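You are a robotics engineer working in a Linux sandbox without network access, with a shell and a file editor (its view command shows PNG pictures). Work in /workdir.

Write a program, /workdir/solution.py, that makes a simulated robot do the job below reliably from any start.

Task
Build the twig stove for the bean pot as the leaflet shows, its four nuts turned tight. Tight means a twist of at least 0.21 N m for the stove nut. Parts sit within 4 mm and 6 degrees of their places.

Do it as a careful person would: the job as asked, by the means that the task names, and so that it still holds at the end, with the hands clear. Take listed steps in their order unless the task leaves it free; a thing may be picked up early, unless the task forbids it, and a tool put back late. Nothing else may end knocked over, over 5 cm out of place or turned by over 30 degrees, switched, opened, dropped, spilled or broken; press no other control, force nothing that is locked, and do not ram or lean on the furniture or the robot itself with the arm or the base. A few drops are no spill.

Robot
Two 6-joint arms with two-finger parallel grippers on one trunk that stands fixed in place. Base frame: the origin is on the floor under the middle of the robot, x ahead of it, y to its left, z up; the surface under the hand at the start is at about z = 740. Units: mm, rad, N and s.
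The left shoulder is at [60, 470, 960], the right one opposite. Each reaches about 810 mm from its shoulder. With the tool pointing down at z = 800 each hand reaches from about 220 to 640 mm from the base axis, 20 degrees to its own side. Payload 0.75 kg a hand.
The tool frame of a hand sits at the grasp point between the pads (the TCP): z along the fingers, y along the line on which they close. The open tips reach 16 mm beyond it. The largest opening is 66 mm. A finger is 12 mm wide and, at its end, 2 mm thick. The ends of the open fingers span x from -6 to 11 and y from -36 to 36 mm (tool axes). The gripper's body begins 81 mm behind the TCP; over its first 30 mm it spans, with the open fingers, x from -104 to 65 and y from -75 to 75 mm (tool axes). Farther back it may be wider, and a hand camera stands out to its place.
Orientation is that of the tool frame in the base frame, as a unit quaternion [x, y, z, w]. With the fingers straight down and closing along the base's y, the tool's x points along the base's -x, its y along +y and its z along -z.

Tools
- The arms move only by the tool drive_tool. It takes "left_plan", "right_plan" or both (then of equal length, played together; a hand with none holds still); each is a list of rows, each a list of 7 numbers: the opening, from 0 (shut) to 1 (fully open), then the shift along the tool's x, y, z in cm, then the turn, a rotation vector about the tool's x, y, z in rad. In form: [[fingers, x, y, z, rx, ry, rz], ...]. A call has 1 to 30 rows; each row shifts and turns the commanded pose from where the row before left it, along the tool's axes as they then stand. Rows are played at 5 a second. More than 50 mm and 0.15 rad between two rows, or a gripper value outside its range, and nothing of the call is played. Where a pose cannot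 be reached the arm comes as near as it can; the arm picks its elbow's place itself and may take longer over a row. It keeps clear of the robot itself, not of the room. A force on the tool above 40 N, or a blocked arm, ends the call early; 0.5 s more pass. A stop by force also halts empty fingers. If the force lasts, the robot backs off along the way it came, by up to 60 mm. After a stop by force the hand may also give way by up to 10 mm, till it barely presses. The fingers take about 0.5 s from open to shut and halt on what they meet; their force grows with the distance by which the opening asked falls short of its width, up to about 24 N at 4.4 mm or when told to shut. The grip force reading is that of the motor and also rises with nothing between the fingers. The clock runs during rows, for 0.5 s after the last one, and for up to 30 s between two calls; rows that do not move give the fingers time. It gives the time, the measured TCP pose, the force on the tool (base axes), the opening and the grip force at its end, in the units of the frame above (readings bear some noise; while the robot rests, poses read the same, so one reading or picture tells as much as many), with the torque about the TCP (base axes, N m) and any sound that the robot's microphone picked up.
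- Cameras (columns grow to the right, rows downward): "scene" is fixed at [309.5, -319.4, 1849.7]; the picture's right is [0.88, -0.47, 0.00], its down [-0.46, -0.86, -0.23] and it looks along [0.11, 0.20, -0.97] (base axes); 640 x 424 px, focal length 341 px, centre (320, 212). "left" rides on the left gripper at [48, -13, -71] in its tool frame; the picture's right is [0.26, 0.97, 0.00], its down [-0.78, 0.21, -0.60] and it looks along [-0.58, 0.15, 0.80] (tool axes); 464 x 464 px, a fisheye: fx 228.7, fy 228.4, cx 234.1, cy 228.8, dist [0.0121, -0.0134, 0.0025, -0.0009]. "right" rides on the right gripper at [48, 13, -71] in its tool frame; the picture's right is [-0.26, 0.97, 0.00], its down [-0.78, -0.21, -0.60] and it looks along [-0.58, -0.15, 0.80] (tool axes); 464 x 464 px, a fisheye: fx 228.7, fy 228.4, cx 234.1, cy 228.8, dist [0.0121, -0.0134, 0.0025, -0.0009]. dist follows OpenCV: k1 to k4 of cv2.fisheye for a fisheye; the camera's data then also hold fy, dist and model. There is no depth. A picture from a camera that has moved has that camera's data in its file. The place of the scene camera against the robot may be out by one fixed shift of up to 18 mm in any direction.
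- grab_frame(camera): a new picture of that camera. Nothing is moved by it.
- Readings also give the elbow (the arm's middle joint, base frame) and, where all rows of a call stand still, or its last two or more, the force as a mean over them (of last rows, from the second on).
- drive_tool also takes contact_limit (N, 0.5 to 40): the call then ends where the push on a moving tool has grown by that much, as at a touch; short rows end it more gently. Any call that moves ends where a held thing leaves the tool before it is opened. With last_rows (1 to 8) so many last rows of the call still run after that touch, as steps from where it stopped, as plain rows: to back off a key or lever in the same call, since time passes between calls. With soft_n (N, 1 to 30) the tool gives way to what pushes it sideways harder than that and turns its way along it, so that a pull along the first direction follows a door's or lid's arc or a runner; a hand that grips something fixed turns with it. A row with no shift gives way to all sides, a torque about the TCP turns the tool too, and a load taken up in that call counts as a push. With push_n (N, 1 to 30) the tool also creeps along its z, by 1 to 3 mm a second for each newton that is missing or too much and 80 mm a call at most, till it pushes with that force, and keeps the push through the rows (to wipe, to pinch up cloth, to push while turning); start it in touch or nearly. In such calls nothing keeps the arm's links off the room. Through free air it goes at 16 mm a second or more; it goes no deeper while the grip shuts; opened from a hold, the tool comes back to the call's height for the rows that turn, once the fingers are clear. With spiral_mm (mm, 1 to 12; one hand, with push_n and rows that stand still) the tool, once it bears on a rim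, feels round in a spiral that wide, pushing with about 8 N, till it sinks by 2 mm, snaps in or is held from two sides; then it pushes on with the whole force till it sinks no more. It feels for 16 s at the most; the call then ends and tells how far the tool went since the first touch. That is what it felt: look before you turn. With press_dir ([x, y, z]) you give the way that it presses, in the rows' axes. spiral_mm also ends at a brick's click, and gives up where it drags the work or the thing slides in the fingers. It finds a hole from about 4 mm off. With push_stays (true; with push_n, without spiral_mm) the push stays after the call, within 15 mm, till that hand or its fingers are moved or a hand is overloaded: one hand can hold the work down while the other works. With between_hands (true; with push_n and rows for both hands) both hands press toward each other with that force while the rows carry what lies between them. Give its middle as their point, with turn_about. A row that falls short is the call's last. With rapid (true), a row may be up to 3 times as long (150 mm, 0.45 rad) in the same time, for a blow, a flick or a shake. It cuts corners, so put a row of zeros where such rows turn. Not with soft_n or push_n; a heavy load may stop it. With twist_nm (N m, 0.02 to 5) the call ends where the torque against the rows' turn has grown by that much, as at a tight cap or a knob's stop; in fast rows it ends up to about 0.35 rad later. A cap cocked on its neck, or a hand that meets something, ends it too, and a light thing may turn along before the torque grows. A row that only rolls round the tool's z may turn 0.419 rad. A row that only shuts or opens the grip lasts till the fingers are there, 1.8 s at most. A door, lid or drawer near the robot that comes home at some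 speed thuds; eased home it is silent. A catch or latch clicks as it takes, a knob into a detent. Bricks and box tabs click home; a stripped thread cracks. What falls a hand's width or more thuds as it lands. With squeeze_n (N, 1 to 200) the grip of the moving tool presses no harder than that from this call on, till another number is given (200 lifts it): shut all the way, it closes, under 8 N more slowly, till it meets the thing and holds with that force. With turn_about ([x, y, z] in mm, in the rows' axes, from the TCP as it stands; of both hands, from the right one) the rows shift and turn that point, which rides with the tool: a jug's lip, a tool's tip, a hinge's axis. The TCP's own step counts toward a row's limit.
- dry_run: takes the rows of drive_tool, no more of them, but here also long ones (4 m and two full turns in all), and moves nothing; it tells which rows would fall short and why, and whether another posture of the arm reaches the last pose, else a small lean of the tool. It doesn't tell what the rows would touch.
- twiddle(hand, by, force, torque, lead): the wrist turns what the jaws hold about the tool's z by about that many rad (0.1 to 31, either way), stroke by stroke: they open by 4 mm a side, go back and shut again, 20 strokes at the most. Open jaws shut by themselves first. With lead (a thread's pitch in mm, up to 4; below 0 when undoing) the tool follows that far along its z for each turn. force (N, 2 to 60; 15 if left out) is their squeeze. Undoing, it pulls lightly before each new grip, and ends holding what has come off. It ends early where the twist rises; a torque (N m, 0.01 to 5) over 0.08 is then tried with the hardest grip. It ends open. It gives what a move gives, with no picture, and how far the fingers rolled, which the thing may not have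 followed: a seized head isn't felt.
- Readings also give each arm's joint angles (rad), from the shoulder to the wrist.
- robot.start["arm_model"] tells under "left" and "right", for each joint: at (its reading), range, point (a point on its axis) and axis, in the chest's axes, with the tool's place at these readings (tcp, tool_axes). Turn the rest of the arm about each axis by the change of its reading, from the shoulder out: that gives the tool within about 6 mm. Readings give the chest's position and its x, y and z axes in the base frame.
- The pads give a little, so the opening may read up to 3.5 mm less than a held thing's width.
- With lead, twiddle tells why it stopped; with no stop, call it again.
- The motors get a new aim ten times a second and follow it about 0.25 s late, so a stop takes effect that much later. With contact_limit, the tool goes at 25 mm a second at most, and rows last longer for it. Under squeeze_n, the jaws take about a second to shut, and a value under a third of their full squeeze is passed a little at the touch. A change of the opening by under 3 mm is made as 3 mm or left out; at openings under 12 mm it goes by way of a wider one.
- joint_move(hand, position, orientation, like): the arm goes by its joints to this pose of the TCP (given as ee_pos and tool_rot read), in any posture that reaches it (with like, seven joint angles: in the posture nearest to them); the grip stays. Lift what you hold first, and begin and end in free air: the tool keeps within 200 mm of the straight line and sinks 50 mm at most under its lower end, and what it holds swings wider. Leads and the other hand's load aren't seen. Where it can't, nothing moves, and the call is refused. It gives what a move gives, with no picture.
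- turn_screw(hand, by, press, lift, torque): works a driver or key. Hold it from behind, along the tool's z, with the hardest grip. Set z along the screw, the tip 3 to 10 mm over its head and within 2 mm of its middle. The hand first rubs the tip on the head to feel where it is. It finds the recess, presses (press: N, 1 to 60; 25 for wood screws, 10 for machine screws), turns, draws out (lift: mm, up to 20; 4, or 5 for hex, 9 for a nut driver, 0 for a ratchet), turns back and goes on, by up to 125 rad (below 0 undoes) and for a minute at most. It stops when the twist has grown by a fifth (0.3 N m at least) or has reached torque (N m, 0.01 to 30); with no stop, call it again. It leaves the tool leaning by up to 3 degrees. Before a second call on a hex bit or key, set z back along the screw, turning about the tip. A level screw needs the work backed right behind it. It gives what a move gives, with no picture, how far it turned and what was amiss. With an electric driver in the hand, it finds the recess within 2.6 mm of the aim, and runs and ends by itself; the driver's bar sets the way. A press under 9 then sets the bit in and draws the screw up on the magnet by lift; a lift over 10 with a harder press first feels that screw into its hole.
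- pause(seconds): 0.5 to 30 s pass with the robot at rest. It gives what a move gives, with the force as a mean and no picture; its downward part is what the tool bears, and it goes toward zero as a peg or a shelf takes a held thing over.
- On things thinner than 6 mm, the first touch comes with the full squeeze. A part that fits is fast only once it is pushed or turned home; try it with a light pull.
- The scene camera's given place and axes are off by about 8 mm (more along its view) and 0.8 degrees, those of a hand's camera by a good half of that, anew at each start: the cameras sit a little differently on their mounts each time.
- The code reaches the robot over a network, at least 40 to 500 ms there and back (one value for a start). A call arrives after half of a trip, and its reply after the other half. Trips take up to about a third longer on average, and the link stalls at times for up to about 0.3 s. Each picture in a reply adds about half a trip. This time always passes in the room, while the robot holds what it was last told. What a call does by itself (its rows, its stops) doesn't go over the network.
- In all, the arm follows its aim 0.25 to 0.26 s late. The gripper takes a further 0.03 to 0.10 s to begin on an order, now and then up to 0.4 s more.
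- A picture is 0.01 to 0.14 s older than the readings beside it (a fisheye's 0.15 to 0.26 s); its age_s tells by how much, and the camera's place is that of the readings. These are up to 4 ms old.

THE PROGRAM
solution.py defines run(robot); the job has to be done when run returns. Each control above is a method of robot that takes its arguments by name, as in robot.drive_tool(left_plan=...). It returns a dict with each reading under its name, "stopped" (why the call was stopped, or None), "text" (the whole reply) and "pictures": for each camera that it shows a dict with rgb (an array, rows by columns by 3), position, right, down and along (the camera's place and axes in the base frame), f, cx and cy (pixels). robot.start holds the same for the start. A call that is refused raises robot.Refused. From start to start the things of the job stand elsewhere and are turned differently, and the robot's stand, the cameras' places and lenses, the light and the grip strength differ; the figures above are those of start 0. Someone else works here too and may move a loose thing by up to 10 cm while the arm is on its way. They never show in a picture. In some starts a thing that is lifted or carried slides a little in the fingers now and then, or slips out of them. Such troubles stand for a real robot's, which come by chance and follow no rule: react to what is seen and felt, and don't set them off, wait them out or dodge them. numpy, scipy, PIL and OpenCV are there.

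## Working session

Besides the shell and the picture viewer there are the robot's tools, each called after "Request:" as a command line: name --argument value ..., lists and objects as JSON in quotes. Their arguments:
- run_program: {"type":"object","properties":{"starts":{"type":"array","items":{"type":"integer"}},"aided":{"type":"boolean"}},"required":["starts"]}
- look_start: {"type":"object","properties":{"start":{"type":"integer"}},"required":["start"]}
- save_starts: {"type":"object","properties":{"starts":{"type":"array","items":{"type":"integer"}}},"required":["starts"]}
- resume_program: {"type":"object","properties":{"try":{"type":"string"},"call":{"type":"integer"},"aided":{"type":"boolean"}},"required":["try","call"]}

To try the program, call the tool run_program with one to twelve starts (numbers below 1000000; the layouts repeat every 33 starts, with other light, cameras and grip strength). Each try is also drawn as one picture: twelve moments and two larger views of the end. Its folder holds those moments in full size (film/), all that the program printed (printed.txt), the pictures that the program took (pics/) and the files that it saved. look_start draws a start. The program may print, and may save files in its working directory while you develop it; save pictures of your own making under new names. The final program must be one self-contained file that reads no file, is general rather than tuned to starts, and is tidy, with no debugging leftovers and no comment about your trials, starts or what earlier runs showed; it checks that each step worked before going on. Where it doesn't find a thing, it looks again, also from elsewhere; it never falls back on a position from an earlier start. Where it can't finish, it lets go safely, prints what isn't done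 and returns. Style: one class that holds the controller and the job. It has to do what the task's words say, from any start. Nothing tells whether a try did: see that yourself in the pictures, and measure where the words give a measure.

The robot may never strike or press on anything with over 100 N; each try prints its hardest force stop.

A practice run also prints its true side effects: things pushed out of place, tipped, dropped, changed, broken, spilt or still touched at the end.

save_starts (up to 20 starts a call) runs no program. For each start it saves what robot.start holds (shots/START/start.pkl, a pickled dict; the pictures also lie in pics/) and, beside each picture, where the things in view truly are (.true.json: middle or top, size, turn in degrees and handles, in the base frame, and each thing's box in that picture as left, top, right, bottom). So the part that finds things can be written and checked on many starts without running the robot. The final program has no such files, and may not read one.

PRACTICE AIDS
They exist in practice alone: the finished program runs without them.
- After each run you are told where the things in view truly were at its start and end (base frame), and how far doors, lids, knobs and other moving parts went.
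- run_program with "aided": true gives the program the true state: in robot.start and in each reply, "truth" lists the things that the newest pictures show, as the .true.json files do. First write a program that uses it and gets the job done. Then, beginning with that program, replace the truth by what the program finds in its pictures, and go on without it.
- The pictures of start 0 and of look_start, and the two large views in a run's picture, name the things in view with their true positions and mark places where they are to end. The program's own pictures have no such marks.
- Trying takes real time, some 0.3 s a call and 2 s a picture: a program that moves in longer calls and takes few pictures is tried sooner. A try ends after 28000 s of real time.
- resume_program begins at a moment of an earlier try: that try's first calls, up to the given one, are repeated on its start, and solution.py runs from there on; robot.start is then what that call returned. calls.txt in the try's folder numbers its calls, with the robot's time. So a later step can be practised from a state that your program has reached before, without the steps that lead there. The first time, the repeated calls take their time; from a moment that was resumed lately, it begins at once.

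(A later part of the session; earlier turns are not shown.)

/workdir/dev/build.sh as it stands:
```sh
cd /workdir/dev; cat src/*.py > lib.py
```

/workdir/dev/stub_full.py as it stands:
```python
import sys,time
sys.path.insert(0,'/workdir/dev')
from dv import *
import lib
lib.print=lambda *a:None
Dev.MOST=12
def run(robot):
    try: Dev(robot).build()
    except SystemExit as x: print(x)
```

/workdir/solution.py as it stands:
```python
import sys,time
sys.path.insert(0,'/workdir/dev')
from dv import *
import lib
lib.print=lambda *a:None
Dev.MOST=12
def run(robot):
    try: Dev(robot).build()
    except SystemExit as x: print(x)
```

```bash
cd /workdir/dev; cat src/c_parts.py src/j_job.py
```

```text
# ------------------------------------------------------------------------------------- parts

def mirrored(boxes):
    """The boxes and their mirror images to the left and right."""
    return [(x0, x1, side * y0, side * y1, z0, z1) for x0, x1, y0, y1, z0, z1 in boxes for side in SIDES]


def all_round(boxes):
    """The boxes and their copies on the other three sides of a square."""
    result = list(boxes)
    for _ in range(3):
        boxes = [(-y0, -y1, x0, x1, z0, z1) for x0, x1, y0, y1, z0, z1 in boxes]
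        result += boxes
    return result


SIDES = (-1, 1)
TABLE, BOARD_TOP = 740.0, 752.0
STUDS = [(75 * x, 75 * y) for x in SIDES for y in SIDES]
REST_HOLES = [(61, 0), (0, 61), (-61, 0), (0, -61)]
VENTS = [((14.5 * index, 1.3 * side, 89), Y, 2.7) for index in range(-3, 4) for side in SIDES]

BRICK_RACKS, WALL_RACKS = (-130, -178, -226), (-273, -313, -353, -393)
STRIP_HOLES = (-135, -185, -235, -285, -339, -381)

SLAB_AND_STRIP = [(-160, 160, -425, 425, -12, 0), (-100, -70, -401, -115, 0, 16)]
BOARD = Shape(
    SLAB_AND_STRIP
    + [(30, 120, y + 2 * side, y + 6.5 * side, 0, 20) for y in WALL_RACKS for side in SIDES]
    + [(50, 110, y + 11 * side, y + 16 * side, 0, 18) for y in BRICK_RACKS for side in SIDES],
    bores=[(-85, y, 4.5, 0.3, 16) for y in STRIP_HOLES])
BASE = Shape(
    [(-134.3, 87, -87.2, 87.2, 10.5, 20.1), (69.5, 72, -47, 47, 20, 30.2)]
    + mirrored([(-47, 47, 69.5, 72, 20, 30.2), (46, 72, 44.4, 47, 20, 30.2),
                (44.4, 47, 46, 72, 20, 30.2), (-47, -44.4, 46, 72, 20, 30.2)])
    + all_round([(46, 48.5, -48.5, 48.5, 20, 30.2), (68.2, 82, 68.2, 82, 20, 120)]
                + mirrored([(60.5, 75, 69.5, 72.6, 20, 119), (60.5, 75, 77.5, 80.5, 20, 119)])),
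    [(x, y, 3, 120, 139) for x, y in STUDS] + [(-113.2, 21 * side, 9, 20, 33.8) for side in SIDES],
    [(-113.2, 21 * side, 4.5, 20.1, 33.8) for side in SIDES])
PAN = Shape([(-44, 44, -44, 44, 0, 2)] + all_round([(42, 44, -44, 44, 0, 22)]))
GRATE = Shape([(-44, 44, 13.33 * index - 4, 13.33 * index + 4, 8, 13.2) for index in range(-3, 4)]
              + [(33 * side, 44 * side, -44, 44, 8, 13.2) for side in SIDES] + [(-17.7, 17.7, -3.6, 3.6, 13, 29)]
              + all_round([(33, 40, 33, 40, 0, 8)]))
BRICK = Shape([(-43, 43, -9, 9, 0, 86)])
WALL = Shape([(-67, 67, -1.3, 1.3, 0, 99)], rings=VENTS)
FRONT = Shape([(-67, 67, -1.3, 1.3, 0, 31), (-67, 67, -1.3, 1.3, 79.3, 99)]
              + [(34 * side, 67 * side, -1.3, 1.3, 0, 99) for side in SIDES], rings=VENTS)
TOP = Shape([(-87, 87, -87, 87, 0, 3)], [(0, 0, 42.1, 3, 19)],
            [(0, 0, 39, 0, 19)] + [(x, y, 4.5, 0, 3) for x, y in STUDS] + [(x, y, 4.8, 0, 3) for x, y in REST_HOLES])
NUT = Shape(rods=[(0, 0, 8, 0, 3.8), (0, 0, 13.8, 3.8, 15)], bores=[(0, 0, 3.7, 0, 15)], step=0.8)
REST = Shape(rods=[(0, 0, 3.6, 0, 13), (0, 0, 9.5, 13, 41), (0, 0, 7.2, 41, 45)], rounded=(40.9, 44.9), step=0.8)
BAR = Shape([(-28.7, 28.7, -5.9, 5.9, 23.8, 36)],
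            [(21 * side, 0, *leg) for side in SIDES for leg in ((2.7, 0, 7), (3.4, 7, 23.8))],
            rounded=(6.9, 7.1), chamfered=True, step=1)
STOVE = Shape([(-135, 87, -87, 87, 0, 20), (-122, -104, -30, 30, 0, 34), (-89, 89, -89, 89, 0, 155)])
RACKED_BOXES = ([(37, 123, y - 9, y + 9, 0, 86) for y in BRICK_RACKS]
                + [(8, 142, y - 1.5, y + 1.5, 0, 99) for y in WALL_RACKS])
RACKED = Shape(RACKED_BOXES)
LAID_BOARD = Shape(SLAB_AND_STRIP + RACKED_BOXES + [(-27, 147, 241, 415, 10, 13)])
LEAFLET = Shape([(180 + 45 * step, 650, -40, 540, -12, 35 + 42 * step) for step in range(5)])
WALL_AND_SILL = Shape([(-300, 1000, -700, -615, 0, 1800), (-300, 1000, -700, -545, 1140, 1240)])
TABLE_TOP = Shape([(180, 1000, -900, 900, TABLE - 40, TABLE)])
STAND = Shape([(-200, 183, -650, 650, 700, 836)], [(60, 470 * side, 70, 836, 1000) for side in SIDES])
GRIPPER = Shape([(-25, 25, -78, 78, -100, -72), (25, 68, -30, 30, -95, -64), (-112, 0, -27, 27, -135, -94),
                 (-30, 30, -30, 30, -235, -100)])
PINCH = np.array([4.0, 0, 11])


def at(x, y, z, heading=0):
    return pose((x, y, z), rotation(Z * heading * DEG))


class Kind:
    """What all parts of one sort have in common.

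    folds: in how many turns about its z axis the part is the same; None if it is round
    seats: its places on the base; those of the nuts and the rests are on the top
    racks: the places on the board that are made for it
    leans: the turns (degrees) by which it may be tipped when it lies about
    poises: the leans (degrees) in which it may be laid down on the way
    pinches: where to take it, the best first: frames along whose y axis the fingers close, each with the width there
    tilts: by how many degrees the hand may lean, about the line on which the fingers close
    gape: the room to leave at each finger
    entry, fall: those of its seats
    weight: in N, where it is enough to make the arm sag
    """

    def __init__(self, name, shape, folds, seats, racks, leans, poises, pinches, tilts, gape, entry, fall=0, weight=0):
        self.name, self.shape, self.seats, self.racks = name, shape, seats, racks
        self.gape, self.entry, self.fall, self.weight = gape, entry, fall, weight
        self.round, self.small = folds is None, shape.radius < 50
        self.folds = spins(folds or 20)
        self.stances = [stance for lean in [0 * X, *leans] for stance in self._stances(lean, 24 if self.small else 48)]
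        self.poises = [stance for lean in poises for stance in self._stances(lean * X, 8 if self.small else 12)]
        self.grips, self.widths, self.strains = map(np.array, zip(*[
            (pinch @ pose(turn=rotation(Y * tilt * DEG) @ DOWN) @ pose(-PINCH), width, 0.2 * rank)
            for rank, group in enumerate(pinches) for pinch, width in group
            for tilt in sorted({side * tilt for tilt in tilts for side in SIDES})]))

    def squared(self, frame):
        """The same pose; a round part's is turned about its axis so that its y axis is level."""
        return frame @ turned(Z * np.arctan2(frame[2, 1], frame[2, 0])) if self.round else frame

    def flat(self, frame):
        """The pose, tipped about the part's middle so that it stands or lies flat."""
        up = frame[2, :3]
        axes = np.array([Z, unit(up * [1, 1, 0])]) if self.round else np.eye(3)
        nearest = max([*axes, *-axes], key=lambda axis: axis @ up)
        return frame @ pose(self.shape.middle) @ turned(np.cross(nearest, up)) @ pose(-self.shape.middle)

    def _stances(self, lean, headings):
        """The part, tipped like this, with its middle over the origin and its foot on the ground, in all headings."""
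        frame = turned(lean * DEG) @ pose(-self.shape.middle)
        frames = spins(headings) @ raised(frame, -carry(frame, self.shape.creases[0])[:, 2].min())
        return frames if norm(lean) % 180 else frames[:len(frames) // len(self.folds)]


ALL_TILTS = range(0, 151, 10)
PANS = Kind("ash pan", PAN, 4, [at(0, 0, 20)], [at(95, 165, 0)], [], [0],
            [[(at(x, 43, 17, heading), 2) for x in {off, -off} for heading in (0, 180)] for off in (0, 12, 24)],
            range(0, 49, 6), gape=10, entry=10.2, fall=1)
GRATES = Kind("fire grate", GRATE, 2, [at(0, 0, 34)], [at(-30, 165, 0)], [12 * X, 12 * Y], [0],
              [[(at(0, 0, 22.5), 7.2)], [(at(9 * side, 0, 22.5), 7.2) for side in SIDES], [(at(0, 0, 22.5, 90), 35.4)]],
              range(0, 49, 4), gape=11, entry=8)
BRICKS = Kind("fire brick", BRICK, 2, [at(59, 0, 20, 90), at(0, 59, 20), at(0, -59, 20)],
              [at(80, y, 0) for y in BRICK_RACKS], [90 * X], [0],
              [[(at(x, 0, 74), 18) for x in {off, -off}] for off in (0, 14, 26)], range(0, 55, 6),
              gape=7, entry=10.2)
EDGE_PINCHES = [[(at(x, 0, 89), 2.6) for x in {off, -off}] for off in (0, 15, 30)]
WALLS = Kind("stove wall", WALL, 2, [at(75, 0, 20, 90), at(0, 75, 20), at(0, -75, 20)],
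             [at(75, y, 0) for y in WALL_RACKS[1:]], [90 * X], [], EDGE_PINCHES, range(0, 55, 6),
             gape=8, entry=99, fall=3)
FRONTS = Kind("stove front", FRONT, 2, [at(-75, 0, 20, 90)], [at(75, WALL_RACKS[0], 0)], [90 * X], [],
              EDGE_PINCHES, range(0, 55, 6), gape=8, entry=99, fall=3)
TOPS = Kind("stove top", TOP, 4, [at(0, 0, 120)], [at(60, 328, 10)], [], [0],
            [[(at(0, 0, 0, around) @ at(0, 40.5, 11.5, heading), 3.3)
              for around in (0, 30, 60) for heading in (0, 180)]], range(0, 41, 8), gape=9, entry=19, weight=7)
NUTS = Kind("stove nut", NUT, None, [at(x, y, 3) for x, y in STUDS], [], [22 * X, 45 * X, 68 * X, 90 * X, 180 * X],
            [0, 90], [[(at(0, 0, 11), 27)]], ALL_TILTS, gape=9, entry=16, fall=8)
RESTS = Kind("pot rest", REST, None, [at(x, y, -10) for x, y in REST_HOLES],
             [at(-85, y, 3) for y in STRIP_HOLES[:4]], [70 * X, 90 * X, 180 * X], [90],
             [[(at(0, 0, 33), 19)]], ALL_TILTS, gape=10, entry=13, fall=1)
BARS = Kind("twig bar", BAR, 2, [at(-113.2, 0, 20, 90)], [at(-85, np.mean(STRIP_HOLES[4:]), 0, 90)],
            [17 * Y, 65 * X, 90 * X, 115 * X, 180 * X], [90],
            [[(at(0, 0, 31), 11.8)] + [(at(0, 0, 30) @ turned(90 * side * DEG * X), 12.2) for side in SIDES],
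             [(at(0, 0, 31, 90), 57.4)]], ALL_TILTS, gape=10, entry=13.8, fall=1)
SOCKETS_AND_RIBS = ([(at(-113.2, 21 * side, 28, 90), 18) for side in SIDES]
                    + [(at(x, 70.7 * side, 27), 2.5) for x in (-20, -5) for side in SIDES]
                    + [(at(70.7, y, 27, 90), 2.5) for y in (-20, 0, 20)])
BASE_GRIPS = [(np.array([pinch @ fold @ pose(turn=rotation(Y * tilt * DEG) @ DOWN) @ pose(-PINCH)
                         for fold in spins(2) for tilt in range(-30, 31, 6)]), width) for pinch, width in SOCKETS_AND_RIBS]
STEPS = [PANS, GRATES, BRICKS, WALLS, FRONTS, TOPS, NUTS, RESTS, BARS]


    # ---- getting the base within reach

    def haul(self):
        """The shift that brings the base within easy reach; none if it would be slight.

        It goes toward the robot, as far as the board allows. Once the ash pan and the grate are
        out of the way it goes to the left instead, since the left arm can't carry the top far.
        """
        if not self.vacant(GRATES):
            ahead, aside = self.base.pose[:2, 3] - self.left.shoulder[:2]
            length = -aside - np.sqrt(max(640 ** 2 - ahead ** 2, 0))
            return Y * length * (length > 30)
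        rim = carry(inverse(self.board.pose) @ self.base.pose, BASE.balls[:, :3])
        excess = max(self.base.pose[0, 3] - 445, self.seats(BARS)[0].pose[0, 3] - 430)
        length = min(excess, rim[:, 0].min() - BOARD.bounds[0, 0] + 10)
        return -X * length * (length > 20)

    def set_aside(self, part, *shunned):
        """Puts the part clear of the shunned things; best upright, and off the middle, where parts change hands."""
        places = self.parkings(part, *shunned)
        for place in places:
            place.onward = (self.putting(part, place, *shunned).min() + 3 * (1 - place.pose[2, 2])
                            + 3 * (abs(place.pose[1, 3]) < 165))
        self.move(part, places)

    def make_room(self):
        """Sets aside the small parts that the base would run into, or that the stove would hem in."""
        way = self.haul()
        stove = Thing(STOVE, pose(way) @ self.base.pose)
        sweep = [Thing(STOVE, stove.pose @ turned(Z * side * norm(way) / 600)) for side in SIDES]
        for part in self.loose(NUTS, RESTS, BARS):
            gap = clearance(part.pose[None], part.shape.balls, sweep, 100.0)[0]
            if (self.holder(part) or gap < 10 * way.any()
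                    or gap < 100 and self.taking(part, *sweep)[0].min() > self.taking(part)[0].min() + 3):
                self.set_aside(part, *sweep)

    def base_grip(self, way):
        """The arm, the tool's pose and the grip's width for dragging the base this way, with little swerving."""
        options = []
        for arm, (grips, width) in itertools.product(self.arms, BASE_GRIPS):
            tools = self.base.pose @ grips
            lever, inward = unit(([carry(tools[0], PINCH), arm.shoulder] - self.base.middle) * [1, 1, 0])
            efforts = (self.effort(arm, pose(way) @ tools, width + 18, 28, self.things(*self.stove()))
                       + self.effort(arm, tools, width + 18, 28, self.things())
                       - 20 * lever @ unit(unit(way) + 0.3 * inward) - 5 * unit(way) @ inward)
            options.append((efforts.min(), arm, tools[efforts.argmin()], width))
        effort, *grip = min(options, key=lambda option: option[0])
        self.say('draw', way, effort + 23, grip[0].side, carry(inverse(self.base.pose) @ grip[1], PINCH).round()) #DEV
        if np.isinf(effort):
            raise Setback("no hand can take hold of the base")
        return grip

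    def draw_base(self):
        """Drags the base by a socket or a rib, if it stands too far off."""
        way = self.haul()
        if not way.any():
            return
        self.in_work = self.base
        arm, tool, width = self.base_grip(way)
        self.travel(arm, raised(tool, 28), width + 18)
        tool = self.sight(self.look(arm), Place(self.base, inverse(self.base.pose) @ tool))
        self.grasp(arm, tool, width, "base")
        start, gone = arm.tool, np.zeros(3)
        strain = 0.09 * np.sign(arm.solve(pose(way) @ start) - arm.joints) * np.eye(6)[0]
        self.play(arm, self.pace(arm, [arm.target, arm.target + strain], 12))
        for share in np.minimum(np.arange(13, norm(way) + 50, 13) / norm(way), 1):
            goal = arm.solve(pose(share * way) @ start) + arm.target - arm.joints
            self.play(arm, self.pace(arm, [arm.target, np.clip(goal, arm.joints - 0.18, arm.joints + 0.18)], 8))
            step = (arm.tool - start)[:3, 3] * [1, 1, 0] - gone
            self.shift_stove(pose(step))
            gone += step
            self.note('drawn', (arm.tool - start)[:3, 3], arm.width, (arm.target - arm.joints)[:3]) #DEV
            if (way - gone) @ unit(way) < 4:
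                break
        self.play(arm, self.pace(arm, [arm.target, arm.joints], 12))
        self.let_go(arm)
        self.find_stove()
        self.in_work = None
        if self.haul().any():
            raise Setback("the base is still too far off")

    # ---- the job

    def fit_next(self):
        """Fits one more part of the present step."""
        kind = self.step
        if not self.loose(kind):
            self.search([kind] * len(self.vacant(kind)), [], 4)
        if not self.loose(kind):
            raise Setback(f"no {kind.name} was found")
        part, seat = self.next_pair(self.loose(kind), self.vacant(kind))
        self.in_work = part
        for _ in range(4):
            if not seat.has(part):
                direct = not self.holder(part) and self.first_move(part, [seat])[0] < 1.5 * RELAY_EFFORT
                self.move(part, [seat] if direct else self.relays(part, seat))
        if not seat.has(part):
            raise Setback(f"the {kind.name} gets no nearer to its place")
        if kind is NUTS:
            self.checkpoint('nut on') #DEV
            self.tighten(part, seat)
        part.pose, part.fitted, self.in_work = seat.pose, True, None
        self.checkpoint('fitted ' + kind.name) #DEV

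    def recover(self):
        """Gets the hands free after a setback, and looks where the work is now."""
        for arm in self.arms:
            if not arm.parked:
                self.play(arm, self.pace(arm, [arm.target, arm.joints], 12), rest=2)
                if arm.load and arm.width > 0.6:
                    self.withdraw(arm)
                else:
                    self.let_go(arm)
                self.swing(arm, arm.target)
        work = self.in_work
        if work and self.off_stove(work) < 60:
            self.find_stove()
        if work in self.parts and not self.holder(work):
            self.find_part(work)

    def persist(self, action, tries):
        """Does a piece of the job, afresh after each setback; tells whether it came off."""
        for self.setbacks in range(tries):
            try:
                if self.setbacks:
                    self.recover()
                action()
                return True
            except (Setback, self.robot.Refused) as setback:
                self.note('SETBACK', setback) #DEV
                print(f"Setback: {setback}")
        return False

    def finish(self):
        """Puts down what a hand may still hold, and takes both hands clear."""
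        self.in_work = None
        for arm in self.arms:
            if arm.load and not self.setbacks:
                self.put(arm, [Place(place.host, place.frame, place.entry, place.fall, 0.0)
                               for place in self.parkings(arm.load)])
            elif arm.load:
                tools = np.array([raised(arm.tool, -drop) for drop in range(0, 400, 2)])
                self.slide(arm, tools[np.argmax(clearance(tools, arm.balls(), self.things()) < 2)], 6)
                self.let_go(arm)
            self.park(arm)

    def build(self):
        """Does the whole job, and prints how it ended."""
        undone = [kind for kind in STEPS for _ in kind.seats]
        if self.persist(self.get_bearings, 3):
            self.checkpoint('searched') #DEV
            undone = self.assemble(undone)
        self.persist(self.finish, 4)
        print(f"Not fitted: {', '.join(kind.name for kind in undone)}." if undone else "The stove is built.")

    def assemble(self, kinds):
        """Fits such parts in turn, till one fails; gives the kinds of those that are left."""
        for index, self.step in enumerate(kinds):
            if self.step in (PANS, BRICKS) and len(self.vacant(BRICKS)) == 3:
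                if not (self.persist(self.make_room, 5) and self.persist(self.draw_base, 4)):
                    self.persist(self.recover, 2)
                    self.persist(self.finish, 3)
                self.checkpoint('drawn') #DEV
            if not self.persist(self.fit_next, 8):
                return kinds[index:]
        return []


def run(robot):
    StoveBuilder(robot).build()
```

```bash
cd /workdir/dev; sh build.sh; cp stub_full.py ../solution.py; cat src/g_robot.py src/h_find.py
```

```text
# --------------------------------------------------------------------------------- the robot

VIEW_TURNS = np.array([rotation(lean * DEG * spin[:3, 0]) @ roll[:3, :3] @ DOWN
                       for lean, count in ((0, 1), (15, 8), (30, 8)) for spin in spins(count) for roll in spins(18)])
SURVEY = {"left": [(20, 30), (-60, 0), (80, 150), (60, 380), (-100, 420), (-140, 260), (-140, 90)],
          "right": [(20, -30), (-70, 0), (150, -130), (165, -290), (110, -430), (-80, -440), (-20, -260),
                    (-150, -300), (-150, -100)]}
RELAY_EFFORT = 3.0
TIGHT = 0.3


class Setback(Exception):
    """A step did not work out and has to be tried afresh."""


class StoveBuilder:
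    """The robot's controller and the job."""

    def __init__(self, robot):
        self.robot = robot
        self.left, self.right = self.arms = Arm("left"), Arm("right")
        self.fixtures = [Thing(TABLE_TOP, pose()), Thing(STAND, pose())]
        self.board = self.base = None
        self.parts = []
        self.step = self.in_work = None
        self.setbacks = 0
        self.random = np.random.default_rng(0)
        self.read(robot.start)
        for arm in self.arms:
            if "pictures" not in robot.start or arm.side not in robot.start["pictures"]: break #DEV
            self.find_mount(arm)

    def things(self, *but):
        """All that is known to stand about, but for these things and for what the hands hold."""
        left_out = [*but, self.left.load, self.right.load]
        return [thing for thing in self.fixtures + self.parts if thing not in left_out]

    def other(self, arm):
        return self.left if arm is self.right else self.right

    # ---- moving

    def read(self, reply):
        for arm in self.arms:
            arm.read(reply)
        return reply

    def swing(self, arm, joints):
        """Moves by the joints, after which the arm's command is known exactly."""
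        arm.command, = arm.commands([joints])
        tool = arm.links(arm.command)[-1]
        self.read(self.robot.joint_move(
            hand=arm.side, position=tool[:3, 3].tolist(), orientation=Rotation.from_matrix(tool[:3, :3]).as_quat().tolist(),
            like=np.insert(arm.command * arm.signs, 2, 0).tolist()))

    def play(self, arm, path, rest=0, **options):
        """Takes the joints along a path, one point of it a row, and adds `rest` rows that stand still.

        Tells whether the move was ended by a twist that the options set as its limit.
        """
        whole = [arm.command]
        for command in arm.commands(list(path) + [path[-1]] * rest):
            size = norm(arm.row(whole[-1], command).reshape(2, 3) / [[4.8], [0.145]]).max()
            whole += list(np.linspace(whole[-1], command, 2 + int(size / (3 if "rapid" in options else 1)))[1:])
        for first in range(0, len(whole) - 1, 30):
            commands = whole[first:first + 31]
            rows = [[float(arm.opening / 66), *arm.row(*pair).tolist()] for pair in zip(commands, commands[1:])]
            reply = self.robot.drive_tool(**{f"{arm.side}_plan": rows}, **options)
            arm.command = commands[-1]
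            self.read(reply)
            if reply["stopped"] or "out of reach" in reply["text"]:
                arm.target, arm.command = arm.joints, arm.joints + arm.sag(arm.joints) + arm.lead
                if "torque grew" in reply["text"]:
                    return True
                raise Setback(reply["stopped"] or "a pose was out of reach")
        return False

    @staticmethod
    def pace(arm, corners, stride):
        """Joint readings along a path with these corners, up to `stride` mm apart, with gentle ends."""
        fine = np.vstack([np.linspace(a, b, 8, endpoint=False) for a, b in zip(corners, corners[1:])] + [corners[-1]])
        tools = np.array([arm.links(joints)[-1] for joints in fine])
        shifts = norm(np.diff(tools[:, :3, 3], axis=0))
        turns = norm(np.diff(tools[:, :3, :3], axis=0).reshape(-1, 9)) / 2 ** 0.5
        lengths = np.r_[0, np.cumsum(np.max([shifts, 350 * turns, 200 * np.abs(np.diff(fine, axis=0)).max(1)], 0) + 1e-9)]
        count = int(np.ceil(lengths[-1] / stride))
        steps = np.r_[0.3, 0.7, np.ones(count - 1), 0.7, 0.3] if count > 1 else np.ones(1)
        marks = np.cumsum(steps) / steps.sum() * lengths[-1]
        return np.array([np.interp(marks, lengths, column) for column in fine.T]).T

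    def slide(self, arm, goal, stride=12, rest=0, **options):
        """Moves the tool along a straight line."""
        corners = arm.solve(between(arm.tool_at(arm.target), arm.leaned(pose(arm.trim) @ goal), np.linspace(0, 1, 6)))
        if (arm.leeway(corners[1:]) < -0.08).any():
            raise Setback("a straight move would leave the arm's reach")
        self.play(arm, self.pace(arm, corners, stride), rest, **options)

    def settle(self, arm, goal, point, within, stride=6, tries=4):
        """Slides to the goal, and trims the way till the given point of the tool is within so much of its place."""
        for count in range(tries):
            self.slide(arm, goal, stride)
            miss = carry(goal, point) - carry(arm.tool, point)
            self.note('settle', miss) #DEV
            if miss[2] < -4 and arm.force[2] > 18:
                raise Setback("the hand has met something")
            if norm(miss / within) < 1:
                break
            arm.trim = np.clip(arm.trim + 0.6 * miss, -9, 9)

    def set_fingers(self, arm, opening, **options):
        arm.opening = opening
        self.play(arm, [arm.target], **options)

    def route(self, arm, goal, things):
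        """The legs up, across and down of the lowest clear way to these joint readings; it may bend toward the robot."""
        balls = arm.balls()
        lowest = min(arm.tool[2, 3], arm.tool_at(goal)[2, 3])
        ways = itertools.product(np.arange(lowest, max(lowest + 1, 1100), 20), (0, 60, 130))
        ends = arm.tools_at([arm.rise(joints, 1000)[-1] for joints in (arm.target, goal)])
        room = min(14, clearance(ends, balls, things).min() - 2)
        for height, detour in sorted(ways, key=sum):
            up, down = arm.rise(arm.target, height), arm.rise(goal, height)[::-1]
            midway = (up[-1] + down[0]) / 2
            if detour:
                midway = np.clip(arm.solve(pose(-detour * X) @ arm.tool_at(midway)), arm.LOW + 0.04, arm.HIGH - 0.04)
            across = [up[-1], midway, down[0]]
            if clearance(arm.tools_at(self.pace(arm, across, 15)), balls, things).min() > room:
                return up, across, down
        raise Setback("there is no clear way for the hand")

    def travel(self, arm, tool, opening=None, rest=1):
        """Takes the tool to a pose over the top of everything; the other arm makes way."""
        if tool is not arm.home:
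            self.park(self.other(arm))
        arm.opening = arm.opening if opening is None else opening
        legs = self.route(arm, arm.solve(arm.leaned(tool)), self.things())
        path = np.vstack([self.pace(arm, leg, stride) for leg, stride in zip(legs, (30, 42, 25)) if len(leg) > 1])
        arm.parked, arm.trim = False, np.zeros(3)
        self.play(arm, path, rest)

    def park(self, arm):
        if not arm.parked:
            self.travel(arm, arm.home, rest=0)
            arm.parked = True

    # ---- seeing

    def grab(self, camera):
        return Picture(self.robot.grab_frame(camera=camera)["pictures"][camera])

    def look(self, arm):
        """A new picture from the arm's camera, with its fingers masked."""
        picture = self.grab(arm.side)
        picture.arm, picture.joints, picture.frame = arm, arm.joints, arm.tool @ arm.mount
        for piece in Hand(arm.width).pieces():
            picture.cover(carry(inverse(arm.mount), piece))
        self.keep(picture) #DEV
        return picture

    def viewpoint(self, arm, target, distance, slant, screens, obstacles, shunned=(), floor=0):
        """The cost and the tool's pose of the best view of the target, at about this distance and slant.

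        The view is to be from another side than the shunned points.
        """
        turns = np.tile(VIEW_TURNS, (4, 1, 1))
        stretch = np.repeat([1, 1.25, 1.6, 2.2], len(VIEW_TURNS))
        sights = turns @ arm.mount[:3, :3] @ unit(Z - 0.38 * Y)
        eyes = target - distance * stretch[:, None] * sights
        tools = poses(eyes - turns @ arm.mount[:3, 3], turns)
        joints = arm.solve(tools)
        costs = (4 * stretch + 4 * np.abs(np.arccos(-sights[:, 2]) - slant) + 0.4 * norm(joints - arm.joints)
                 + 10 * screened(eyes, target, screens) + self.random.random(len(eyes)))
        for point in shunned:
            costs += 4 * np.exp(-(norm(sights - unit(target - point)) / 0.5) ** 2)
        order = np.argsort(costs)
        order = order[(arm.leeway(joints[order]) > 0.1) & (tools[order, 2, 3] > floor)]
        for some in np.array_split(order, len(order) // 40 + 1):
            free = some[clearance(tools[some], arm.balls(), obstacles) > 24]
            if len(free):
                return costs[free[0]], tools[free[0]]
        return np.inf, None

    def find_mount(self, arm):
        """Learns where the camera sits from how it shows the open fingers."""
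        picture = Picture(self.robot.start["pictures"][arm.side])
        picture.frame = pose()
        match = Fit([picture], Hand(arm.width), inverse(arm.mount), doubt(4.5, 0.3, arm.mount)).best(8)
        arm.mount = inverse(match.pose)

    def overview(self):
        """Finds the board and the base roughly with the scene camera; the arms move if they hide them."""
        for waist in (0.0, 0.5, 0.9, 0.25):
            for arm in self.arms[::-1]:
                self.swing(arm, arm.solve(arm.home) + waist * arm.sign * np.eye(6)[0])
            scene, robot = self.grab("scene"), self.fixtures + self.left.bulk() + self.right.bulk()
            stances = [pose(Z * BOARD_TOP, rotation(Z * angle * DEG)) for angle in range(-10, 11, 2)]
            guesses = scan([scene], LAID_BOARD, stances, grid(280, 620, -300, 200, 6), most=300)[:3]
            board = max((Fit([scene], LAID_BOARD, guess, doubt(5, (0.3, 0.3, 1.5)), robot[1:]).best()
                         for _, guess in guesses), key=merit)
            guesses = scan([scene], BASE, spins(72), carry(board.pose, grid(-130, 200, -200, 200, 6)), most=200)[:6]
            base = max((Fit([scene], BASE, guess, doubt(4, (1, 1, 3)), robot[1:]).best(2)
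                        for _, guess in guesses), key=merit)
            in_view = base.length * norm(scene.eye - base.pose[:3, 3]) / scene.focal[0]
            self.note('overview', board.share, base.share, in_view) #DEV
            if min(board.share, base.share) > 0.5 and in_view > 1500:
                level = upright(board.pose, BOARD_TOP)
                self.board = Thing(BOARD, level)
                self.base = Thing(BASE, upright(level @ inverse(board.pose) @ base.pose, BOARD_TOP))
                return
        raise Setback("the board and the base were not found")

    def survey(self):
        """Pictures of all of the board and of the table around it."""
        pictures = []
        for arm in self.arms:
            taken = []
            for x, y in SURVEY[arm.side]:
                target = carry(self.board.pose, (x, y, 15))
                _, tool = self.viewpoint(arm, target, 255, 15 * DEG, [], self.things(), [each.eye for each in taken], 940)
                if tool is not None:
                    self.travel(arm, tool, 66)
                    taken.append(self.look(arm))
            self.park(arm)
            pictures += taken
        return pictures

    def calibrate(self, pictures):
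        """Learns the arms' errors, and the poses of the base and the board."""
        marks = [self.base, self.board, Thing(TOP, self.board.pose @ pose((60, 328, 10)))]
        spreads = [doubt(4, (1.5, 2, 1)), doubt(0.4, 0.1), doubt((3, 3, 0.4), (0.1, 0.1, 1))]
        calibration = Calibration(self.arms, marks, spreads, doubt((15, 15, 0), (0, 0, 1), self.board.pose))

        def seek(picture, mark):
            return picture, mark, calibration.seek(picture, mark, marks + [Thing(RACKED, self.board.pose)])

        for arm in self.arms:
            own = [picture for picture in pictures if picture.arm is arm]
            first = max((seek(picture, self.base) for picture in own[:3]), key=lambda sighting: sighting[2].merit)
            calibration.learn(*first)
            for picture, mark in itertools.product(own, marks):
                if (picture, mark) != first[:2]:
                    calibration.learn(*seek(picture, mark))
        for picture in pictures:
            picture.frame = picture.arm.tool_at(picture.joints) @ picture.arm.mount
        self.say('calibrated', len(calibration.misses), np.sort(calibration.misses)[-3:].astype(int)) #DEV

    def get_bearings(self):
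        """Learns where the cameras, the arms and all things of the job are."""
        self.fixtures, self.parts = self.fixtures[:2], []
        self.overview()
        leaflet = Thing(LEAFLET, self.board.pose @ pose((-15, -15, 0)))
        aside = min(self.board.pose[1, 3], -18)
        self.right.elbow_room = 20 - aside
        self.fixtures += [self.board, self.base, leaflet, Thing(WALL_AND_SILL, pose(Y * aside))]
        pictures = self.survey()
        self.checkpoint('surveyed') #DEV
        self.calibrate(pictures)
        leaflet.pose = self.board.pose
        self.search([kind for kind in STEPS for _ in kind.seats], pictures, 2)

    def screens(self, picture, thing):
        """What may hide the thing in a hand camera's picture."""
        loads = [arm.load for arm in self.arms if arm.load and arm.load is not thing]
        things = [other for other in self.things(thing) if other.shape is not TABLE_TOP]
        return things + loads + self.other(picture.arm).bulk()

    def locate(self, picture, thing, guess, spread, *others):
        """Matches a thing near a guess of its pose; or more widely around other guesses, if it fits clearly better."""
        screens = self.screens(picture, thing)
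        match = Fit([picture], thing.shape, guess, spread, screens).best()
        if match.share < 0.6 + 0.2 * self.setbacks and match.length and others:
            wide = [Fit([picture], thing.shape, each, 8 * spread, screens).best(6) for each in others]
            self.note('    wide', match.share, max(wide, key=merit).share, show(inverse(guess) @ max(wide, key=merit).pose)) #DEV
            match = max((each for each in wide if each.share > match.share + 0.1 and each.length > 0.6 * match.length),
                        key=merit, default=match)
        self.mark(picture, thing.shape, match) #DEV
        return match

    def drift(self, picture, mark):
        """The match of a large thing, which shows how far the camera is from where the arm has it."""
        match = self.locate(picture, mark, mark.pose, doubt(2.3, 0.45, inverse(mark.pose) @ picture.frame), mark.pose)
        self.note('drift', match.share, match.length, match.surprise, show(inverse(mark.pose) @ match.pose)) #DEV
        return match

    def steady(self, picture, mark):
        """The picture, with its camera's pose corrected by a large thing, if enough of that shows."""
        match = self.drift(picture, mark)
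        if match.length > 500 and match.share > 0.43:
            picture.frame = mark.pose @ inverse(match.pose) @ picture.frame
        return picture

    def view(self, target, distance, shunned=(), slant=20):
        """A list with one picture of the target, by the free hand that sees it best; empty if neither does."""
        views = [(*self.viewpoint(arm, target, distance, slant * DEG, self.things(), self.things(), shunned, 830), arm)
                 for arm in self.arms if not arm.load]
        _, tool, arm = min(views, key=lambda each: each[0])
        if tool is None:
            return []
        self.travel(arm, tool, 66)
        return [self.steady(self.look(arm), self.board)]

    def two_views(self, target, distance):
        pictures = self.view(target, distance)
        return pictures + self.view(target, distance, [picture.eye for picture in pictures], 35)

    def search(self, kinds, pictures, rounds):
        """Finds such parts in the pictures, and goes on looking where they may be till none is lacking."""
        for count in range(rounds + 1):
            search = Search(pictures, self.board, self.things())
            self.parts += search.find(kinds, max(0.54 - 0.03 * count, 0.45))
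            kinds = search.wanted
            self.say('search', count, [kind.name for kind in kinds], np.round(search.leads[:2]).tolist()) #DEV
            if not kinds or count == rounds:
                break
            for target in search.leads[:2] + search.blind_spots(50 + 25 * count, 2 + count):
                near = [picture.eye for picture in pictures if norm(picture.eye - target) < 280]
                pictures = pictures + self.view(target, 200, near)

    def stove(self):
        return [part for part in self.parts if part.fitted] + [self.base]

    def shift_stove(self, change):
        for thing in self.stove():
            thing.pose = change @ thing.pose

    def off_stove(self, thing):
        return gap_at(thing.middle, [Thing(STOVE, self.base.pose)])

    def find_stove(self):
        """Measures the pose of the base and what is fitted to it anew; by the top, once that hides the base."""
        mark = next(thing for thing in self.stove() if thing.shape in (TOP, BASE))
        pictures, before = self.two_views(mark.middle, 260), mark.pose

        def fit(guess):
            screens = [Thing(thing.shape, guess @ inverse(before) @ thing.pose) if thing.fitted else thing
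                       for thing in self.things(mark) if thing.kind]
            return Fit(pictures, mark.shape, guess, doubt((4, 4, 1.5), (0.6, 0.6, 2.5)), screens).best()

        stances = [turned(Z * angle * DEG) @ pose(turn=before[:3, :3]) for angle in range(-40, 41, 2)]
        places = before[:3, 3] + grid(-112, 112, -112, 112, 4)
        guesses = scan(pictures, mark.shape, stances, places, most=150)[:3] if pictures else []
        match = max(map(fit, [before] + [guess for _, guess in guesses]), key=merit)
        self.say('base', match.share, match.length, show(inverse(before) @ match.pose)) #DEV
        if match.share < 0.35:
            raise Setback("the stove was not found again")
        self.shift_stove(match.pose @ inverse(before))

    def find_part(self, part):
        """Finds a part that may have slipped or been moved: in a seat, where it was, below there, else anywhere."""
        kind, others = part.kind, self.things(part)
        spot = np.r_[part.middle[:2], Search([], self.board, others).ground(part.middle[None]) + part.shape.middle[2]]
        pictures = self.two_views(spot, 130 + 1.5 * part.shape.radius)

        def fit(guess, shift, turn):
            return Fit(pictures, part.shape, guess, doubt(shift, turn, pose(part.shape.middle)), others).best(8)

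        search = Search(pictures, self.board, others)
        matches = [resting(pictures, kind, fit(part.pose, 5, 10 if kind.small else 4), others), search.identify(kind, spot)]
        match = max((each for each in matches if search.plausible(kind, each)), key=support, default=Match(part.pose))
        self.say('found', kind.name, match.share, match.length, show(inverse(part.pose) @ match.pose)) #DEV
        seat = min(self.vacant(kind), key=lambda place: norm((place.pose - part.pose)[:2, 3]))
        seated = fit(seat.pose, 1, 0.5) if norm((seat.pose - part.pose)[:2, 3]) < 20 else Match(seat.pose)
        self.note('    in seat', seated.share, seated.length, seated.surprise) #DEV
        if seat.bears_out(seated) and support(seated) > 0.6 * support(match):
            part.pose = seat.pose
        elif match.share > 0.5:
            part.pose = match.pose
        else:
            self.parts.remove(part)
            self.search([kind], pictures, 5)
```

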